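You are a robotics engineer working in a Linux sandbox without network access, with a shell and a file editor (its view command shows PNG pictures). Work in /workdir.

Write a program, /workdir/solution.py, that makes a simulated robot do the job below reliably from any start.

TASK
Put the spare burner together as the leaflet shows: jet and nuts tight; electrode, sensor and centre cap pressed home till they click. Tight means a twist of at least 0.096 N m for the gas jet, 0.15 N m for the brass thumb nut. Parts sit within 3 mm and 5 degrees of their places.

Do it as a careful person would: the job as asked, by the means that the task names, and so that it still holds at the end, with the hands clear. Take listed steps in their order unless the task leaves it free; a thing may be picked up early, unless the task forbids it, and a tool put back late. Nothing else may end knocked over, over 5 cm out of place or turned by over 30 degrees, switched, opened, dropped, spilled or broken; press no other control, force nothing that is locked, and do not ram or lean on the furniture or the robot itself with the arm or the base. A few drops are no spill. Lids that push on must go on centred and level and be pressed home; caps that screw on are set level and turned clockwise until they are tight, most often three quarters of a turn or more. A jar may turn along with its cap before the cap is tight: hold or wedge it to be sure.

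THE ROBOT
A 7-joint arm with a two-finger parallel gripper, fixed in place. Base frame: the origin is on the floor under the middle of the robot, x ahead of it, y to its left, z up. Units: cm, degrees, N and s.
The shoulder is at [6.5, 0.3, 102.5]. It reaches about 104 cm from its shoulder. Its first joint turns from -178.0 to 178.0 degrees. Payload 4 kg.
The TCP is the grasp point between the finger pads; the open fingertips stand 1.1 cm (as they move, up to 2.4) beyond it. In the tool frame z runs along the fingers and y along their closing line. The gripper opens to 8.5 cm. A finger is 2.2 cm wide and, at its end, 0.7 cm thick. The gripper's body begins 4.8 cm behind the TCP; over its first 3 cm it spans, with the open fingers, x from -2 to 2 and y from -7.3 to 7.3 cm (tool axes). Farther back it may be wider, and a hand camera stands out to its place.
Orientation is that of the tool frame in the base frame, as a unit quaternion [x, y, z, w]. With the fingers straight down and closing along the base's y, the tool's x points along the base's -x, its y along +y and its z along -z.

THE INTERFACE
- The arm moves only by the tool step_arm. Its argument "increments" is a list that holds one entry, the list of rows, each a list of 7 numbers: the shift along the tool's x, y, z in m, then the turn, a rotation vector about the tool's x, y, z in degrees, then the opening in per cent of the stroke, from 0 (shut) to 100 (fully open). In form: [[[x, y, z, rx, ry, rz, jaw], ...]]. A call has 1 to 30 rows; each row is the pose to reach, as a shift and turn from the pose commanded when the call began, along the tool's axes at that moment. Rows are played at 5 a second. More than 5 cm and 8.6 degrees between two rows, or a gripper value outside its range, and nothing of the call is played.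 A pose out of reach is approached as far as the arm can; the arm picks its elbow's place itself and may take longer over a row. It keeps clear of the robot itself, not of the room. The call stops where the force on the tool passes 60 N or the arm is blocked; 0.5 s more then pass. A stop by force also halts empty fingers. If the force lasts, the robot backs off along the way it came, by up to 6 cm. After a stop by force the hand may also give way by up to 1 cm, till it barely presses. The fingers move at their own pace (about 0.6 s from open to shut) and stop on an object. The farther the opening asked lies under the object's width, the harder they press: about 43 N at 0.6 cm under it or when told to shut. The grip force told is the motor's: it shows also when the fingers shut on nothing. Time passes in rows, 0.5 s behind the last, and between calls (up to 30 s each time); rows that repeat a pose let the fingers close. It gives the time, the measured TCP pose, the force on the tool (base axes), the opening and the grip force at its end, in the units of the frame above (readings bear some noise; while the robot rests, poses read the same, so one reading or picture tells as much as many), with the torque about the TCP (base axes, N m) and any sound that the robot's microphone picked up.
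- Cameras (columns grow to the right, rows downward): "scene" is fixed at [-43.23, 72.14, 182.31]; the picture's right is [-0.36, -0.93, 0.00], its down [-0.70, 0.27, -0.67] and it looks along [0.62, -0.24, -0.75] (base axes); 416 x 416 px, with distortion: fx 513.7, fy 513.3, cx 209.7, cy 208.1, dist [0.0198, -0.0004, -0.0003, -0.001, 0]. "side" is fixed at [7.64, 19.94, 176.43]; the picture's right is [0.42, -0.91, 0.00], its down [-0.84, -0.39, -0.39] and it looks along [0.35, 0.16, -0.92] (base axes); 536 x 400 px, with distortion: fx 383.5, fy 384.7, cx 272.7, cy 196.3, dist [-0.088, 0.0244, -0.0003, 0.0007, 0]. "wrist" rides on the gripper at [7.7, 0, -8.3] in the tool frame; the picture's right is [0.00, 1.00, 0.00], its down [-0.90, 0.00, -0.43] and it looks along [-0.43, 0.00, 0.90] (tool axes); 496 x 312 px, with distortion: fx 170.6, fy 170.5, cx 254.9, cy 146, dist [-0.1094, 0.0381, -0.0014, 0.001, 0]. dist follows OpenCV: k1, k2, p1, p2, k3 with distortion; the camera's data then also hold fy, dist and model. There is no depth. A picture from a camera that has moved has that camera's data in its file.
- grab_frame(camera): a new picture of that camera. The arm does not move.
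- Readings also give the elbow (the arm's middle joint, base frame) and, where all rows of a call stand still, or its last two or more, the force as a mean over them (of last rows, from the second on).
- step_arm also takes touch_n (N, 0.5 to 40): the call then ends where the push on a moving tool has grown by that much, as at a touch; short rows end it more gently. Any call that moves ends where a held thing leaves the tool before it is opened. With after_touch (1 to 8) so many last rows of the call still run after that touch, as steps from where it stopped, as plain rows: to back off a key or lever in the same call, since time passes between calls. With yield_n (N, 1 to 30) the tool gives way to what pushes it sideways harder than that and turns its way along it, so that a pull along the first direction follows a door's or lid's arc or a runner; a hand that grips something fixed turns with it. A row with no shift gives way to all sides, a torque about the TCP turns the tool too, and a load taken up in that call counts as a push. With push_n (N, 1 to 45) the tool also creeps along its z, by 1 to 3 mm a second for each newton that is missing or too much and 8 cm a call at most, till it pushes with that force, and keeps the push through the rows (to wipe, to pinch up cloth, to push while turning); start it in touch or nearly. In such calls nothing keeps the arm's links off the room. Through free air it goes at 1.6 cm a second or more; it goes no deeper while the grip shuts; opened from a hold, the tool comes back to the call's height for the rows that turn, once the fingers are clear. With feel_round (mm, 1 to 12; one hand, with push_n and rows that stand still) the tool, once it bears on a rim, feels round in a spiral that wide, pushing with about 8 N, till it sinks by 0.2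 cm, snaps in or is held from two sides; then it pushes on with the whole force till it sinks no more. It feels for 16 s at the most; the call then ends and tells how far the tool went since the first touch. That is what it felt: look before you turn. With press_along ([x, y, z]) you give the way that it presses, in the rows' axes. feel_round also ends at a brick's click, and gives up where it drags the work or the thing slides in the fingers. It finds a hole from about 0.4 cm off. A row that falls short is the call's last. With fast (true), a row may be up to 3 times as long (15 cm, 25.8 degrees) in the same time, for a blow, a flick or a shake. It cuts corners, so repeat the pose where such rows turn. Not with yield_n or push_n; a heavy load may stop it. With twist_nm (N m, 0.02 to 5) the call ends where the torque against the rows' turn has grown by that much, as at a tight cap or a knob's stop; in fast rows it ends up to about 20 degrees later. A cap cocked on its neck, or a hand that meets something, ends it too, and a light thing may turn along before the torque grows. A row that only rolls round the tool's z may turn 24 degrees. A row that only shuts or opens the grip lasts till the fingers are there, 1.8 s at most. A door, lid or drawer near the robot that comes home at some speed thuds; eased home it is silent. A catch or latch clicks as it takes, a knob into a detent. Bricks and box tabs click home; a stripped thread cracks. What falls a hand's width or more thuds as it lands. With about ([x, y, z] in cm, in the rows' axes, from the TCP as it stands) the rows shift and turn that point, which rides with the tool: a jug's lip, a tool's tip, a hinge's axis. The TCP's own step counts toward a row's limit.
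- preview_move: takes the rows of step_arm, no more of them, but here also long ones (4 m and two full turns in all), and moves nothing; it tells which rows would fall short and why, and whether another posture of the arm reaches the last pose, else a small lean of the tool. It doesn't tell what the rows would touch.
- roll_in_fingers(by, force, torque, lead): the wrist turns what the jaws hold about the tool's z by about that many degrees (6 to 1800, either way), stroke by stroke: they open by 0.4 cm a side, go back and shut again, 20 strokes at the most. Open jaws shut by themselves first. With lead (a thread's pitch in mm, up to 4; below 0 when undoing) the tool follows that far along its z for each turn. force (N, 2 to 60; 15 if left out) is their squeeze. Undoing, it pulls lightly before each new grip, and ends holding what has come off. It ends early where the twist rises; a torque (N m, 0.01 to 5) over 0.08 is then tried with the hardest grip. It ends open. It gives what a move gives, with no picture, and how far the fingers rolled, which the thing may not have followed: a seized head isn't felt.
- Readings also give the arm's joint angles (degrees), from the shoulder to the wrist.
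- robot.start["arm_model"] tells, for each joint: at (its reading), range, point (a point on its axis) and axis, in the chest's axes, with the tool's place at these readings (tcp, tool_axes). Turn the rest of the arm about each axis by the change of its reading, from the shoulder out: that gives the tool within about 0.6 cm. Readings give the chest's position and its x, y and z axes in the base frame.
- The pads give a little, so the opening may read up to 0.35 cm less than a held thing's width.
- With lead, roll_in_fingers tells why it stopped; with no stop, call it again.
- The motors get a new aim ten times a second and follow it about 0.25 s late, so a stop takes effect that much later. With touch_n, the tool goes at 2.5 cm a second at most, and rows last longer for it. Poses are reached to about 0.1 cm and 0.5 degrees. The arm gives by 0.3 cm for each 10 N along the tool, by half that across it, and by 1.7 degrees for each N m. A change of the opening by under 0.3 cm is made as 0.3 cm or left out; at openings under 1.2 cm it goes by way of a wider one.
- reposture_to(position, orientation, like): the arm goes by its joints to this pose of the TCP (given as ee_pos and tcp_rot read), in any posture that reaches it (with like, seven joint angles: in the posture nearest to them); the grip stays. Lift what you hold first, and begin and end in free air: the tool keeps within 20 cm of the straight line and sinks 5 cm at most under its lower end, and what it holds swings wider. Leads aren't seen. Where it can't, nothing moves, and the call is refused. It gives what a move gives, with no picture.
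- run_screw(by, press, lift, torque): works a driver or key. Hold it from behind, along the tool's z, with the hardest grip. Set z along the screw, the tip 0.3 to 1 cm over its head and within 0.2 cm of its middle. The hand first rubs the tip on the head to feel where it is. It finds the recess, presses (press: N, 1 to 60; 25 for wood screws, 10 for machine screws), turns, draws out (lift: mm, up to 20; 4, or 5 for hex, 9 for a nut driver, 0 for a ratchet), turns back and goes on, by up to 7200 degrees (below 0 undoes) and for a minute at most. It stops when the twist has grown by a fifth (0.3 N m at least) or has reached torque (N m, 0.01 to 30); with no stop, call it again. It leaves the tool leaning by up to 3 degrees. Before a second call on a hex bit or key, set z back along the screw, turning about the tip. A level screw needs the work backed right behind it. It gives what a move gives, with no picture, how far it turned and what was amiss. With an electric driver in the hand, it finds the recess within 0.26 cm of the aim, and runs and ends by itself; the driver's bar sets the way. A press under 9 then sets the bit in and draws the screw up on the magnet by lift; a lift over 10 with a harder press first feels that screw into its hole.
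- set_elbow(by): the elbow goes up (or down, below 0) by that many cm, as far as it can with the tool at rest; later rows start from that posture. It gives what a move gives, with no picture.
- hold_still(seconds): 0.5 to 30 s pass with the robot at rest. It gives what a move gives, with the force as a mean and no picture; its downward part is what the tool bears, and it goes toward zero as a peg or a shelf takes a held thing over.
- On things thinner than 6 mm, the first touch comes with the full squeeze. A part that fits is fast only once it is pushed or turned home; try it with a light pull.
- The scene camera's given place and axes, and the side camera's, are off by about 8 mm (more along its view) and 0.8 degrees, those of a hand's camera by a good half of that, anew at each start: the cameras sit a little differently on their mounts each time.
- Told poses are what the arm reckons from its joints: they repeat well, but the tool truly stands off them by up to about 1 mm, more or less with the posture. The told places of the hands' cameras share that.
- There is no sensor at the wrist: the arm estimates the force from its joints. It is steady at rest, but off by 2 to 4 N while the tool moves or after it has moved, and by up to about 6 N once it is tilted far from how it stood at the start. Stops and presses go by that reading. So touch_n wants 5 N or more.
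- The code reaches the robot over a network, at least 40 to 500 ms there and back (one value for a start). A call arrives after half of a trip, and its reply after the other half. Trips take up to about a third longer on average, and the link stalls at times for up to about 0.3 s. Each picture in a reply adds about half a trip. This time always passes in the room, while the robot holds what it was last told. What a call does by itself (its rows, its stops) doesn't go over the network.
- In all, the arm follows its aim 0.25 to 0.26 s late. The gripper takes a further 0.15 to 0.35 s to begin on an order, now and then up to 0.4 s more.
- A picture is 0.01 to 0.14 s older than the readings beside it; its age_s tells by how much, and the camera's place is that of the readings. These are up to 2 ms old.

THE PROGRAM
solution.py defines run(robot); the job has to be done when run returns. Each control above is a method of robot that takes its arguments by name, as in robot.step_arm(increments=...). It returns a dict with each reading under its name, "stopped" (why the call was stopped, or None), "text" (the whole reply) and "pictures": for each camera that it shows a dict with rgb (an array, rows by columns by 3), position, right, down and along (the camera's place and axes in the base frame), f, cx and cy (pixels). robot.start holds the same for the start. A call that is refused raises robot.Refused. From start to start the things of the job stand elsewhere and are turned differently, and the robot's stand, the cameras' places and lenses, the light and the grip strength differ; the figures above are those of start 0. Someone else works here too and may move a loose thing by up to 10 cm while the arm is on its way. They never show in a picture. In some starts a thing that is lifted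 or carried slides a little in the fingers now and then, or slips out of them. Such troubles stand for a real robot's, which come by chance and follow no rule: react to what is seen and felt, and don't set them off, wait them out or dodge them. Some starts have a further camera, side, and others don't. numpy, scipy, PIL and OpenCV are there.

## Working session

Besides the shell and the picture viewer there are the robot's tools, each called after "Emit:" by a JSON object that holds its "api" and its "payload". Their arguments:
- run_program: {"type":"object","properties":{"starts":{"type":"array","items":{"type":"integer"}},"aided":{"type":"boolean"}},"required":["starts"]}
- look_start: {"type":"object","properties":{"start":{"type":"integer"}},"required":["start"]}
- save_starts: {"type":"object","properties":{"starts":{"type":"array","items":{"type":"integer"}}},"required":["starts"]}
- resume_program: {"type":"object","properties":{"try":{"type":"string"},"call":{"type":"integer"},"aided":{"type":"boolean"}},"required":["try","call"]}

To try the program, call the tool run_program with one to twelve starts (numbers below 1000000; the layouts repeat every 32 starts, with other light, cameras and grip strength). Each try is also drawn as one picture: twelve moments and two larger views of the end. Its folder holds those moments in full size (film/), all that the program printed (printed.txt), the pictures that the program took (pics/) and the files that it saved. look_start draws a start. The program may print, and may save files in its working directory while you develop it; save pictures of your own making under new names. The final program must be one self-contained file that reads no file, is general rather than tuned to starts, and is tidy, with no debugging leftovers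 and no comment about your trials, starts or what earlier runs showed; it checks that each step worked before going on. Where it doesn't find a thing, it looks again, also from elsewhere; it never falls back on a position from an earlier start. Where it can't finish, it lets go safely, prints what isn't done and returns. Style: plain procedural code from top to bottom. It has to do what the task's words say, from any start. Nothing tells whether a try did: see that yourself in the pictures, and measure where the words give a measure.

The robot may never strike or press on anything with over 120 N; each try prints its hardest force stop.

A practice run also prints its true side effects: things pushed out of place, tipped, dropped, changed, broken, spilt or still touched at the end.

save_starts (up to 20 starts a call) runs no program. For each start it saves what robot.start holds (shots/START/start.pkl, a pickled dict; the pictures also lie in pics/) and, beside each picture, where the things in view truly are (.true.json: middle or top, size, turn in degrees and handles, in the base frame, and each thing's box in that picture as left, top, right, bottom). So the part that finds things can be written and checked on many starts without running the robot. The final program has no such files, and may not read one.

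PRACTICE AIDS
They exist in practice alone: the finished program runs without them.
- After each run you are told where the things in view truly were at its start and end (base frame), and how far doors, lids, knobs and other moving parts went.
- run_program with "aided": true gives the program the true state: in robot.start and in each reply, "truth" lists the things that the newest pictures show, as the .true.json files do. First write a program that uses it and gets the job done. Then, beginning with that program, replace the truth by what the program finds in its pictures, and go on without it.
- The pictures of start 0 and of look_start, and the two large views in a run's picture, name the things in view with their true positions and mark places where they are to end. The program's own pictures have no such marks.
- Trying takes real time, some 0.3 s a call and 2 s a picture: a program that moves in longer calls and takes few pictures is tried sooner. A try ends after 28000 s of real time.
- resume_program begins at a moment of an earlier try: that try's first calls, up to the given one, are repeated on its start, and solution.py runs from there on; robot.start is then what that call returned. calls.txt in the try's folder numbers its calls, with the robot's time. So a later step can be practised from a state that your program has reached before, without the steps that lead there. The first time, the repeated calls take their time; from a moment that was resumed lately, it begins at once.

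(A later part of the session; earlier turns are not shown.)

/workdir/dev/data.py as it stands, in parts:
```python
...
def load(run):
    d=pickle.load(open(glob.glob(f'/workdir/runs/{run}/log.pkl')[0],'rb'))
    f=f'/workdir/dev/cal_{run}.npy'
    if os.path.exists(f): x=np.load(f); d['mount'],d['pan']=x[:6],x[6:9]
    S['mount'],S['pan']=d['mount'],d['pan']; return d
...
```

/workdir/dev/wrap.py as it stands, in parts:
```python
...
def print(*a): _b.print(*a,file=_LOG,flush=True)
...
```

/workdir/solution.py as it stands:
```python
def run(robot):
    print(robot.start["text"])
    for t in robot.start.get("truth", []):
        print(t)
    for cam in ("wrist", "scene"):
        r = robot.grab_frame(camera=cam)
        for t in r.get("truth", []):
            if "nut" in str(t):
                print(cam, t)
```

```bash
cd /workdir; cp dev/final_034.py solution.py; md5sum solution.py; cat src/25_arm.py; sed -n 1,140p src/10_head.py
```

```text
6fa17e5297f161d2a3e331256261cce3  solution.py


# ---------------------------------------------------------------- moving the arm
# A pose is [x, y, z, heading, pitch]. The pitch turns the tool about its closing line: above 0
# the fingers point toward the camera's side. The heading isn't wrapped, as the wrist has its ends.

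def tool_axes(heading, pitch=0.0):
    x = level(heading)
    return np.column_stack([x, np.cross(-UP, x), -UP]) @ turn([0, pitch, 0])


def measured():
    """The TCP and the tool's axes as last read."""
    return np.array(S["reading"]["ee_pos"], float), Rotation.from_quat(S["reading"]["tcp_rot"]).as_matrix()


def outward(place):
    """The heading from the shoulder to a place."""
    return heading_of(np.array(place[:2]) - SHOULDER[:2])


def take_reading(reply):
    S["reading"] = reply
    S["snaps"] += any(line.startswith("heard") and ("snap" in line or "click" in line)
                      for line in reply["text"].splitlines())
    return reply


def resync():
    """Take the measured pose for the commanded one."""
    tcp, axes = measured()
    guess = outward(tcp) + S["reading"]["joint angles"][6]
    heading = guess + wrap(heading_of(axes[:, 1]) + 90 - guess)
    pitch = np.degrees(np.arctan2(axes[:, 2] @ level(heading), -axes[2, 2]))
    S["aim"], S["pose"] = (tcp, axes), np.array([*tcp, heading, pitch])


def play(poses, openings, **options):
    """Run one call through these poses; True if it got to the last one."""
    origin, axes = S["aim"]
    rows = []
    for pose, opening in zip(poses, openings):
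        spin = Rotation.from_matrix(axes.T @ tool_axes(*pose[3:])).as_rotvec(degrees=True)
        rows.append([*((pose[:3] - origin) @ axes / 100), *spin, np.clip(100 * opening / STROKE, 0, 100)])
    reply = take_reading(S["robot"].step_arm(increments=[np.array(rows).tolist()], **options))
    S["opening"] = openings[-1]
    tcp, now = measured()
    goal, goal_axes = poses[-1][:3], tool_axes(*poses[-1][3:])
    miss = Rotation.from_matrix(goal_axes.T @ now).as_rotvec(degrees=True)
    arrived = not reply["stopped"] and np.linalg.norm(tcp - goal) < 0.6 and np.linalg.norm(miss) < 3
    if arrived and "push_n" not in options:
        # The joints settle a little off each time, so the reading only nudges the reckoning.
        S["aim"], S["pose"] = (goal + 0.25 * (tcp - goal), goal_axes @ turn(0.25 * miss)), poses[-1].copy()
    else:
        resync()
    return arrived


def move(*waypoints, opening=None, pace=4.0, **options):
    """Go through waypoints at pace cm a row; what a waypoint leaves out stays as it is."""
    opening = S["opening"] if opening is None else opening
    poses, last = [], S["pose"]
    for waypoint in waypoints:
        goal = np.concatenate([waypoint, last[len(waypoint):]])
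        count = int(max(np.linalg.norm(goal[:3] - last[:3]) / pace, np.linalg.norm(goal[3:] - last[3:]) / 7.5)) + 1
        poses += list(np.linspace(last, goal, count + 1)[1:])
        last = goal
    for first in range(0, len(poses), 22):
        batch = poses[first:first + 22]
        if not play(batch, [opening] * len(batch), **options):
            return False
    return True


def descend(goal, pace=0.5):
    """Go down to a pose, but stop at a touch; True if nothing was in the way."""
    for _ in range(3):
        before = S["pose"][2]
        if move(goal, pace=pace, touch_n=7):
            return True
        if before - S["pose"][2] < 0.25:
            break
    return False


def nudge(shift):
    """Shift the commanded pose, wherever the tool is being held."""
    origin, axes = S["aim"]
    row = np.array([*(shift @ axes / 100), 0, 0, 0, 100 * S["opening"] / STROKE])
    take_reading(S["robot"].step_arm(increments=[[row.tolist()]]))
    S["aim"], S["pose"] = (origin + shift, axes), S["pose"] + [*shift, 0, 0]


def carried(spot):
    """Where a point that rides with the tool is."""
    tcp, axes = measured()
    return tcp + axes @ spot


def sink(spot, goal, force):
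    """Lower a point of the tool along the plumb line through goal, in small corrected steps.

    It ends at goal, at a snap, or where it pushes with that force; then the push is taken off.
    """
    snaps, drift = S["snaps"], np.zeros(3)
    for _ in range(45):
        before = carried(spot)
        if before[2] <= goal[2] or S["snaps"] > snaps:
            break
        aside = np.clip(drift + 0.7 * (goal - before) * [1, 1, 0], -0.25, 0.25) - drift
        drift += aside
        nudge(aside - 0.14 * UP)
        excess = S["reading"]["ft_force"][2] - S["idle force"] - force
        if excess > 4 or (excess > 0 and before[2] - carried(spot)[2] < 0.06):
            break
    reached, strain = carried(spot), measured()[0][2] - S["pose"][2]
    if strain > 0.2:
        nudge((strain - 0.1) * UP)
    return reached


def set_fingers(opening):
    play([S["pose"]] * 2, [opening] * 2)
    return S["reading"]["opening"]


def stand_tall(place, heading):
    """Go by the joints to a high pose with the elbow straight up."""
    like = [outward(place), 20, 0, 90, 0, 70, heading - outward(place)]
    try:
        take_reading(S["robot"].reposture_to(
            position=[float(v) for v in place], like=[float(v) for v in like],
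            orientation=Rotation.from_matrix(tool_axes(heading)).as_quat().tolist()))
        resync()
    except S["robot"].Refused:
        move([*S["pose"][:2], max(S["pose"][2], place[2])], [*place, heading, 0.0])


def raise_elbow():
    """Turns swing the elbow aside, and the arm's small errors change with it; so set it upright again."""
    if abs(S["reading"]["joint angles"][2]) > 15:
        try:
            take_reading(S["robot"].set_elbow(by=30))
            resync()
        except S["robot"].Refused:
            pass


def travel(goal, opening=None, height=11.0):
    """Go up to a height, across, and down to a pose. On the way across the tool doesn't lean far."""
    here, top = S["pose"], max(BENCH + height, goal[2])
    legs = [[*here[:2], max(top, here[2])]] * bool(here[2] < top - 0.3)
    if abs(here[4]) > 25 and (gap(here, goal) > 2 or abs(here[3] - goal[3]) > 5):
        legs.append([*here[:2], max(top, here[2]), here[3], np.clip(here[4], -10, 25)])
    if abs(goal[4]) > 25 and (gap(here, goal) > 2 or abs(here[3] - goal[3]) > 5):
        legs.append([*goal[:2], top, goal[3], np.clip(goal[4], -10, 25)])
    if legs and not move(*legs, pace=3.0) and S["reading"]["stopped"]:
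        return False
    joints = S["reading"]["joint angles"]
    if abs(goal[4]) <= 40 and (joints[5] < 0 or abs(joints[2]) > 95):
        # The wrist has flipped over or the elbow has dropped; that is undone high up, away from the wall.
        front = at(SHOULDER + 45 * level(outward(S["pose"])), 32)
        move(at(S["pose"], 25), front)
        stand_tall(front, outward(front) + 45)
    way = np.linspace(S["pose"], [*goal[:2], top, *goal[3:]], 9)[1:]
    detour = [] if all(map(reachable, way[:-1])) else map(within_reach, way[:-1])
    if not move(*detour, way[-1], opening=opening, pace=2.5) and S["reading"]["stopped"]:
        return False
    raise_elbow()
    return move(goal, pace=2.0)


def look():
    return camera(S["robot"].grab_frame(camera="wrist")["pictures"]["wrist"], S["reading"]["opening"])


def reachable(pose):
    """Whether the arm, elbow up, gets to this pose with some room left in its joints and toward the wall."""
    axes = tool_axes(*pose[3:])
    hand = pose[:3] + HAND_POINTS @ axes.T
    if S["dome"] is not None and (np.linalg.norm(hand - S["dome"], axis=1) + HAND_ROOM).max() > DOME_RADIUS:
        return False
    wrist, span = hand[0], np.linalg.norm(hand[0] - SHOULDER)
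    if not 25.5 < span < UPPER_ARM + FOREARM - 1.5 or abs(pose[3] - outward(wrist)) > 145:
        return False
    dip = np.arccos((span ** 2 + FOREARM ** 2 - UPPER_ARM ** 2) / (2 * span * FOREARM))
    slope = np.arcsin((wrist[2] - SHOULDER[2]) / span) - dip
    return (np.cos(slope) * level(outward(wrist)) + np.sin(slope) * UP) @ axes[:, 2] > np.cos(np.radians(110))


def within_reach(pose):
    """The nearest pose, in toward the shoulder or out from it, that the arm gets to."""
    shifted = (pose + [*(step * level(outward(pose))), 0, 0] for step in sorted(range(-20, 21), key=abs))
    return next(filter(reachable, shifted), pose)


def look_from(place, heading):
    """A picture with the open hand upright at or near a place."""
    heading = outward(place) + np.clip(heading - outward(place), -140, 140)
    travel(within_reach(np.array([*place, heading, 0.0])), STROKE, place[2] - BENCH)
    return look()
"""Put the spare burner together as its leaflet shows.

The hand camera measures the pan and the parts by matching their shapes to the edges in its
pictures. Each part is then picked up, set on its place, made fast and looked at once more.

Lengths are in cm, angles in degrees, forces in N. Heights count from the bench top. A heading is
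the direction, seen from above, in which the tool's x axis (the side of the hand camera) points.
"""
import cv2
import numpy as np
from scipy.ndimage import map_coordinates
from scipy.optimize import least_squares
from scipy.spatial.transform import Rotation

BENCH = 74.0
UP = np.array([0.0, 0.0, 1.0])
SHOULDER = np.array([6.5, 0.3, 102.5])
UPPER_ARM, FOREARM, WRIST_TO_TCP = 42.1, 31.4, 31.0
STROKE = 8.52
CAMERA_ON_TOOL = np.array([7.7, 0.0, -8.3])
CAMERA_AXES_ON_TOOL = np.array([[0.0, 1.0, 0.0], [-0.9018, 0.0, -0.4321], [-0.4321, 0.0, 0.9018]]).T

# The bench stands against the wall of a glass dome, which leans in over it: the dome's middle as seen
# from the pan (out, left, height) and its radius. Then points of the hand and the room that each needs.
DOME, DOME_RADIUS = (-192.3, 90.5, -26.8), 252.3
HAND_POINTS = np.array([[0, 0, -WRIST_TO_TCP], [10, 4, -6.3], [10, -4, -6.3], [10, 4, -12], [10, -4, -12],
                        [0, 7.3, -6], [0, -7.3, -6]])
HAND_ROOM = np.array([10.5, 3, 3, 3, 3, 3.5, 3.5])

PAN_RADIUS, PAN_FLOOR, SOCKET_OUT, SOCKET_TOP, POST_OUT, HOLDER_TOP = 10.55, 0.9, 7.8, 2.8, 8.2, 2.0

JET, SLEEVE, ELECTRODE, SENSOR = "gas jet", "air sleeve", "spark electrode", "flame sensor"
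RING, NUT, CAP, GUARD = "burner ring", "brass thumb nut", "centre cap", "spark guard"
PROBES = (ELECTRODE, SENSOR)

# Half sections of the round things as (radius, height): out along the foot, then up the outside.
SECTIONS = {
    JET: [[(0.45, 0), (1.1, 0), (1.1, 0.9), (0.93, 0.95), (0.4, 1.8), (0, 1.8)]],
    SLEEVE: [[(1.6, 0), (1.9, 0), (1.9, 2.8), (1.62, 2.8)]],
    ELECTRODE: [[(0, 0), (0.3, 0), (0.3, 1.4), (0.65, 1.4), (0.62, 3.85), (0.1, 4.0), (0.1, 4.9), (0, 4.9)]],
    SENSOR: [[(0, 0), (0.3, 0), (0.3, 1.4), (0.65, 1.4), (0.65, 2.95), (0.3, 3.1), (0.27, 4.9), (0, 5.1)]],
    RING: [[(4.8, 0.8), (5.55, 0.7), (5.55, 1.32), (4.75, 1.32)], [(0, 0), (1.72, 0), (1.72, 2.42), (0, 2.42)],
           [(0, 2.42), (0.9, 2.42), (0.9, 3.1), (0, 3.1)]],
    NUT: [[(0.36, 0), (0.68, 0), (0.68, 0.7), (1.23, 0.7), (1.23, 2.17), (0.36, 2.17)]],
    CAP: [[(0, 0.6), (1.0, 0.6), (1.0, 0), (2.42, 0), (2.42, 0.9), (0, 1.4)]],
    GUARD: [[(0, 0), (1.42, 0), (1.39, 6.1), (0, 6.2)]],
    "pan": [[(0, 0), (10.52, 0), (10.55, 2.1), (10.14, 2.1), (9.85, 0.95), (0, 0.95)],
            [(0, 0.95), (1.52, 0.95), (1.43, 1.5), (0, 1.5)], [(0, 1.5), (0.4, 1.5), (0.4, 2.4), (0, 2.4)]],
    "socket": [[(0.42, 0.9), (1.09, 0.9), (1.09, 2.8), (0.42, 2.8)]],
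    "post": [[(0, 0.9), (0.87, 0.9), (0.79, 3.73), (0, 3.73)], [(0, 3.73), (0.23, 3.73), (0.23, 5.0), (0, 5.0)]],
}

# width: between the fingers. grip: the fingertips' height over the foot; lift: the same for carrying, where it
# differs. entry, meet, seat: the foot's height where it strikes the rim when it is off centre, where it comes
# to rest when it is on, and when it is home. aside: an offset at which it surely strikes that rim.
# slack: how far over meet it surely is on. lead, torque: for screwing. shoulder: where a push fit can be
# pressed from above.
PARTS = {
    JET: dict(width=2.15, grip=0.2, entry=2.4, meet=1.98, seat=1.5, aside=0.6, lead=1.5, torque=0.2),
    SLEEVE: dict(width=3.75, grip=1.2, entry=1.5, meet=0.92, seat=0.92, aside=0.3, slack=0.38),
    ELECTRODE: dict(width=1.3, grip=1.85, entry=2.8, meet=1.62, seat=1.55, aside=0.7, shoulder=4.0),
    SENSOR: dict(width=1.3, grip=1.85, entry=2.8, meet=1.62, seat=1.55, aside=0.7, shoulder=3.1),
    RING: dict(width=3.6, grip=1.5, entry=5.0, meet=3.76, seat=3.76, aside=0.6),
    NUT: dict(width=2.4, grip=1.1, lift=0.5, entry=5.0, meet=4.74, seat=4.1, aside=0.5, lead=1.0, torque=0.28),
    CAP: dict(width=4.8, grip=0.25, entry=6.85, meet=6.38, seat=6.2, aside=0.65, shoulder=1.4),
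    GUARD: dict(width=2.9, grip=4.5, entry=2.8, meet=0.9, seat=0.9, aside=0.42),
}

# The tilts at which a dropped part may come to rest on the flat, those at which it may lean on the burner,
# and the tilt from which it falls back on its foot.
TIPS = {JET: (90, 132), SLEEVE: (90,), ELECTRODE: (90,), SENSOR: (90,), NUT: (90, 180), CAP: (180,), GUARD: (90,)}
LEANS = {RING: (20,), CAP: (40, 90, 140), GUARD: (38, 73)}
STEADY = {JET: 55, SLEEVE: 45, RING: 45, NUT: 15, CAP: 45, GUARD: 12}

# For each part a ring on it (radius, height), and the bounds of the colour seen there. A colour is the
# logarithm of red over green, of green over blue, and of the brightness, all against the pan's floor.
BRASS = ([-0.05, 0.45, -0.7], [0.35, 1.5, 1.5])
COLOURS = {
    JET: (0.6, 0.9, BRASS), NUT: (0.75, 1.5, BRASS), RING: (0.4, 2.8, BRASS),
    SLEEVE: (1.2, 1.5, ([-0.25, -0.25, -0.6], [0.35, 0.4, 1.2])),
    GUARD: (0.8, 4.0, ([-0.25, -0.25, -0.4], [0.25, 0.3, 1.5])),
    CAP: (1.5, 1.0, ([-0.2, -0.2, -0.7], [0.15, 0.15, 0.4])),
    ELECTRODE: (0.2, 2.7, ([-0.2, -0.15, 0.55], [0.2, 0.2, 2.0])),
    SENSOR: (0.3, 2.2, ([0.4, 0.3, -0.8], [1.1, 1.2, 0.6])),
}

# The leaflet's steps: a part and its place, out toward the orange socket and to the left of that.
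STEPS = [(JET, 0, 0), (SLEEVE, 0, 0), (ELECTRODE, -SOCKET_OUT, 0), (SENSOR, SOCKET_OUT, 0), (RING, 0, 0),
         (NUT, 0, POST_OUT), (NUT, 0, -POST_OUT), (CAP, 0, 0), (GUARD, -SOCKET_OUT, 0)]

ATTEMPTS = 18                      # at each step
S = {}                             # what the program knows at the moment


class GiveUp(Exception):
    """The job can't be carried on."""
```

```bash
cd /workdir; for r in runs/034_start1*; do echo "$r $(tail -1 $r/calls.txt) pics $(ls $r/pics/*_wrist.png | wc -l) rolls $(grep -c roll_in $r/calls.txt) :: $(cat $r/printed.txt | tr '\n' ' ')"; done
python3 - <<'E'
import glob,re,json,numpy as np
for r in sorted(glob.glob('runs/034_start1*')):
    if r.endswith('103'): continue
    fs=sorted(glob.glob(r+'/pics/*_wrist.json'),key=lambda f:int(re.findall(r'/(\d+)_',f)[-1]))
    out=[]
    for f in fs:
        d=json.load(open(f)); p=d.get('position') or d.get('pos')
        out.append(f"{int(re.findall(r'/(\d+)_',f)[-1])}:{p[2]-74:.0f}")
    print(r[-3:],' '.join(out))
E
```

```text
runs/034_start100 500 1158.8 s step_arm pics 63 rolls 8 :: The burner is put together. 
runs/034_start101 476 1023.4 s step_arm pics 53 rolls 8 :: The burner is put together. 
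runs/034_start102 558 1084.0 s step_arm pics 83 rolls 8 :: The burner is put together. 
runs/034_start103 1246 1850.6 s step_arm pics 283 rolls 5 :: Stopped: the brass thumb nut couldn't be fetched and fitted. Not done: brass thumb nut, centre cap, spark guard 
runs/034_start104 458 918.4 s step_arm pics 54 rolls 8 :: The burner is put together. 
runs/034_start105 458 913.6 s step_arm pics 52 rolls 8 :: The burner is put together. 
runs/034_start106 467 921.6 s step_arm pics 63 rolls 8 :: The burner is put together. 
runs/034_start107 431 893.4 s step_arm pics 51 rolls 8 :: The burner is put together. 
runs/034_start108 443 1050.8 s step_arm pics 52 rolls 8 :: The burner is put together. 
runs/034_start109 430 899.8 s step_arm pics 52 rolls 8 :: The burner is put together. 
runs/034_start110 475 914.1 s step_arm pics 52 rolls 8 :: The burner is put together. 
runs/034_start111 439 957.8 s step_arm pics 51 rolls 8 :: The burner is put together. 
100 0:36 2:41 6:25 11:26 15:26 18:17 23:17 28:17 34:26 39:26 45:26 50:26 55:26 60:26 66:26 70:26 74:26 77:26 81:19 84:13 93:18 127:15 131:19 135:14 142:19 162:15 166:19 170:17 177:20 213:19 216:17 225:20 267:19 271:15 280:20 305:19 309:19 313:14 320:19 353:18 359:20 362:19 365:14 373:19 404:18 410:20 413:19 416:13 421:26 425:26 429:26 433:26 438:26 442:26 445:26 448:26 451:19 454:13 461:19 508:19 511:18 519:24 546:19
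101 0:43 2:41 6:25 11:26 15:26 18:17 23:17 28:17 34:26 39:26 44:26 49:26 52:26 56:26 62:26 67:26 71:26 74:26 78:19 83:13 91:18 124:15 128:19 132:14 139:19 159:15 163:19 166:17 174:20 231:19 234:19 241:22 278:19 281:15 290:20 315:18 319:19 322:13 330:18 363:18 369:20 372:19 375:14 382:19 413:19 419:20 422:19 425:13 432:19 477:19 480:18 488:24 519:19
102 0:40 3:41 6:25 11:26 14:26 18:17 23:17 28:17 33:26 36:26 40:26 43:26 47:26 50:26 56:26 61:26 64:26 68:26 72:19 75:13 82:26 87:26 91:26 96:26 101:26 104:26 108:26 111:26 116:19 120:14 129:18 162:15 166:19 169:14 179:26 182:26 185:26 189:26 194:26 197:26 200:26 204:26 207:19 210:19 213:19 216:19 221:18 225:18 230:18 236:18 240:19 243:14 250:19 269:15 274:19 277:17 284:20 318:19 321:17 328:20 385:19 388:15 397:20 419:19 424:19 427:14 434:19 465:18 471:20 474:19 477:14 484:19 487:19 518:18 525:20 528:19 531:13 538:19 560:19 564:15 572:21 599:16 604:20
104 0:35 2:41 6:25 10:26 14:26 17:17 22:17 27:17 33:26 38:26 43:26 48:26 52:26 57:26 63:26 67:26 70:26 74:26 78:19 81:13 90:18 143:15 148:20 152:19 155:14 163:19 182:15 186:19 189:17 197:20 233:19 236:17 244:20 282:19 286:14 294:20 317:18 321:19 324:13 332:19 364:18 370:20 373:19 376:13 383:19 414:18 420:20 423:19 426:13 433:18 460:19 464:17 471:24 499:18
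105 0:39 2:41 6:25 10:26 14:26 17:17 22:17 27:17 33:26 38:26 43:26 46:26 50:26 53:26 59:26 63:26 67:26 72:26 76:19 79:13 88:18 122:15 126:19 129:14 137:19 158:16 162:20 166:20 174:22 213:20 216:20 224:23 265:19 269:15 278:20 304:19 308:19 311:14 319:19 351:18 357:20 360:19 363:14 370:19 402:18 406:19 409:13 416:19 456:19 459:18 466:24 498:19
106 0:40 2:41 6:25 10:26 14:26 17:17 22:17 27:17 32:26 35:26 39:26 42:26 46:26 49:26 55:26 59:26 62:26 66:26 70:19 73:13 82:18 117:15 121:19 124:14 129:26 132:26 135:26 138:26 143:26 146:26 149:26 152:26 156:19 159:14 167:19 186:15 190:19 193:17 201:20 237:19 240:17 248:20 289:19 293:16 300:21 326:20 330:19 333:14 341:19 371:18 377:20 380:19 383:14 390:19 421:18 426:19 429:13 436:19 462:20 465:20 473:26 501:21 506:20
107 0:32 2:41 6:25 10:26 14:26 17:17 22:17 27:17 33:26 37:26 41:26 44:26 48:26 51:26 57:26 62:26 67:26 70:26 74:19 77:13 86:18 119:15 123:19 126:14 134:19 153:15 158:19 161:17 169:20 204:19 207:17 216:20 258:19 261:15 268:20 291:19 296:19 299:14 306:19 337:18 342:19 345:14 353:19 385:18 390:19 393:13 401:19 429:19 432:18 439:24 469:19
108 0:39 2:41 6:25 11:26 14:26 18:17 23:17 28:17 33:26 37:26 41:26 44:26 48:26 52:26 58:26 62:26 65:26 69:26 73:19 76:13 85:18 120:15 124:19 128:14 135:19 157:15 162:19 165:20 174:22 211:19 216:14 223:17 266:19 269:15 277:20 302:19 306:19 309:14 316:19 347:18 353:20 356:19 359:14 366:19 399:18 404:19 407:13 414:19 444:19 448:18 456:24 487:19
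109 0:41 3:41 6:25 11:26 14:26 18:17 23:17 28:17 34:26 37:26 41:26 44:26 48:26 51:26 57:26 62:26 65:26 69:26 73:19 76:13 85:18 119:15 126:20 129:19 132:14 140:19 161:15 165:21 168:20 176:22 211:19 214:19 222:22 258:19 261:15 269:20 295:19 299:19 302:14 309:19 341:18 346:19 349:14 357:19 389:18 393:19 396:13 403:19 431:19 435:18 442:24 469:19
110 0:42 2:41 6:25 10:26 14:26 17:17 22:17 27:17 33:26 36:26 40:26 43:26 47:26 50:26 56:26 61:26 66:26 70:26 74:19 77:13 86:19 120:15 125:19 128:14 136:19 155:15 160:19 163:17 171:20 224:19 227:19 234:22 274:19 279:15 287:20 312:19 317:19 320:14 327:19 360:18 364:19 367:14 374:19 405:18 409:19 412:13 419:19 467:19 470:18 477:24 509:19 514:20
111 0:36 2:41 7:25 13:26 18:26 22:17 28:17 33:17 39:26 43:26 47:26 50:26 54:26 57:26 62:26 67:26 72:26 77:26 82:19 86:13 94:18 128:15 132:20 136:17 143:22 162:18 166:19 169:17 177:20 213:19 217:17 224:20 269:19 273:15 280:20 304:19 309:19 312:14 319:19 350:18 355:19 359:14 366:19 399:18 404:19 407:13 414:19 441:19 444:18 451:24 482:19
```

```bash
cd /workdir; python3 - <<'E'
import cv2,numpy as np
sel=[('100',i) for i in (413,416,429,451)]+[('102',i) for i in (72,75,82,116)]+[('102',i) for i in (166,169,182,240)]+[('106',i) for i in (121,124,132,156)]
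ims=[]
for r,i in sel:
    im=cv2.imread(f'runs/034_start{r}/pics/{i:03d}_wrist.png'); cv2.putText(im,f'{r}:{i}',(5,20),0,0.7,(0,255,255),2); ims.append(im)
cv2.imwrite('dev/v.png',np.vstack([np.hstack(ims[i:i+4]) for i in range(0,len(ims),4)]))
E
for r in 100 102 106; do echo $r; awk '{printf "%s:%s:%s ",$1,$2,substr($4,1,4)}' runs/034_start$r/calls.txt | grep -o -E "([0-9]+:[0-9.]+:[a-z_]+ ){1,}" | head -c 0; done; sed -n 60,80p runs/034_start102/calls.txt | tr '\n' ';'
```

```text
100
102
106
60 81.6 s grab_frame;61 83.1 s step_arm;62 84.3 s step_arm;63 84.4 s grab_frame;64 86.0 s step_arm;65 91.0 s step_arm;66 92.3 s set_elbow;67 93.1 s step_arm;68 93.2 s grab_frame;69 95.1 s step_arm;70 96.0 s set_elbow;71 96.8 s step_arm;72 96.8 s grab_frame;73 98.7 s step_arm;74 99.6 s set_elbow;75 100.4 s step_arm;76 100.5 s grab_frame;77 102.4 s step_arm;78 103.3 s set_elbow;79 104.1 s step_arm;80 104.3 s grab_frame;
```

View /workdir/dev/v.png

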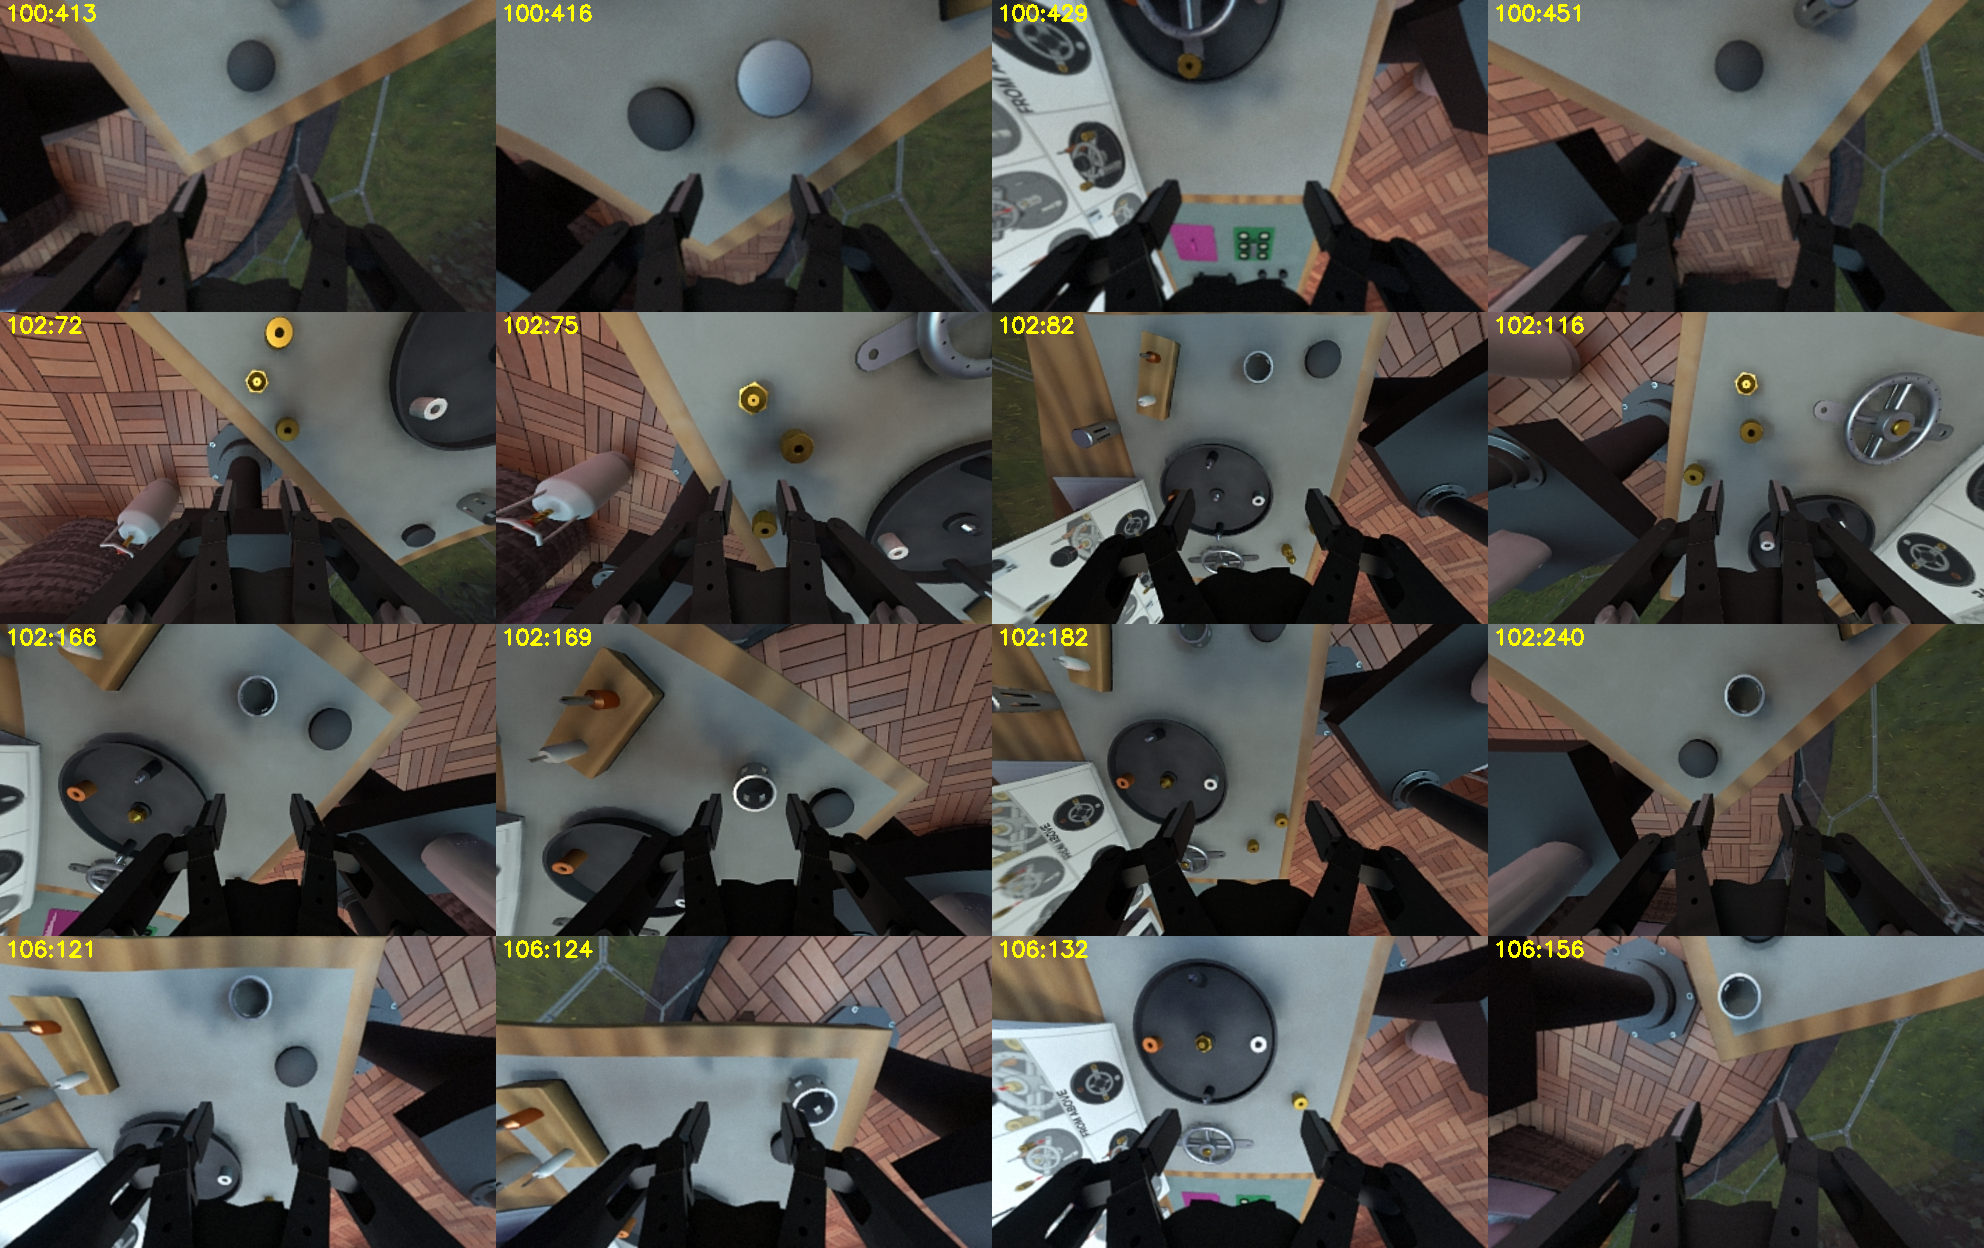

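```bash
cd /workdir; md5sum solution.py; ls runs | grep -E "start1(1[2-9]|2[0-3])$"; python3 -m py_compile solution.py && echo ok
```

```text
6fa17e5297f161d2a3e331256261cce3  solution.py
ok
```

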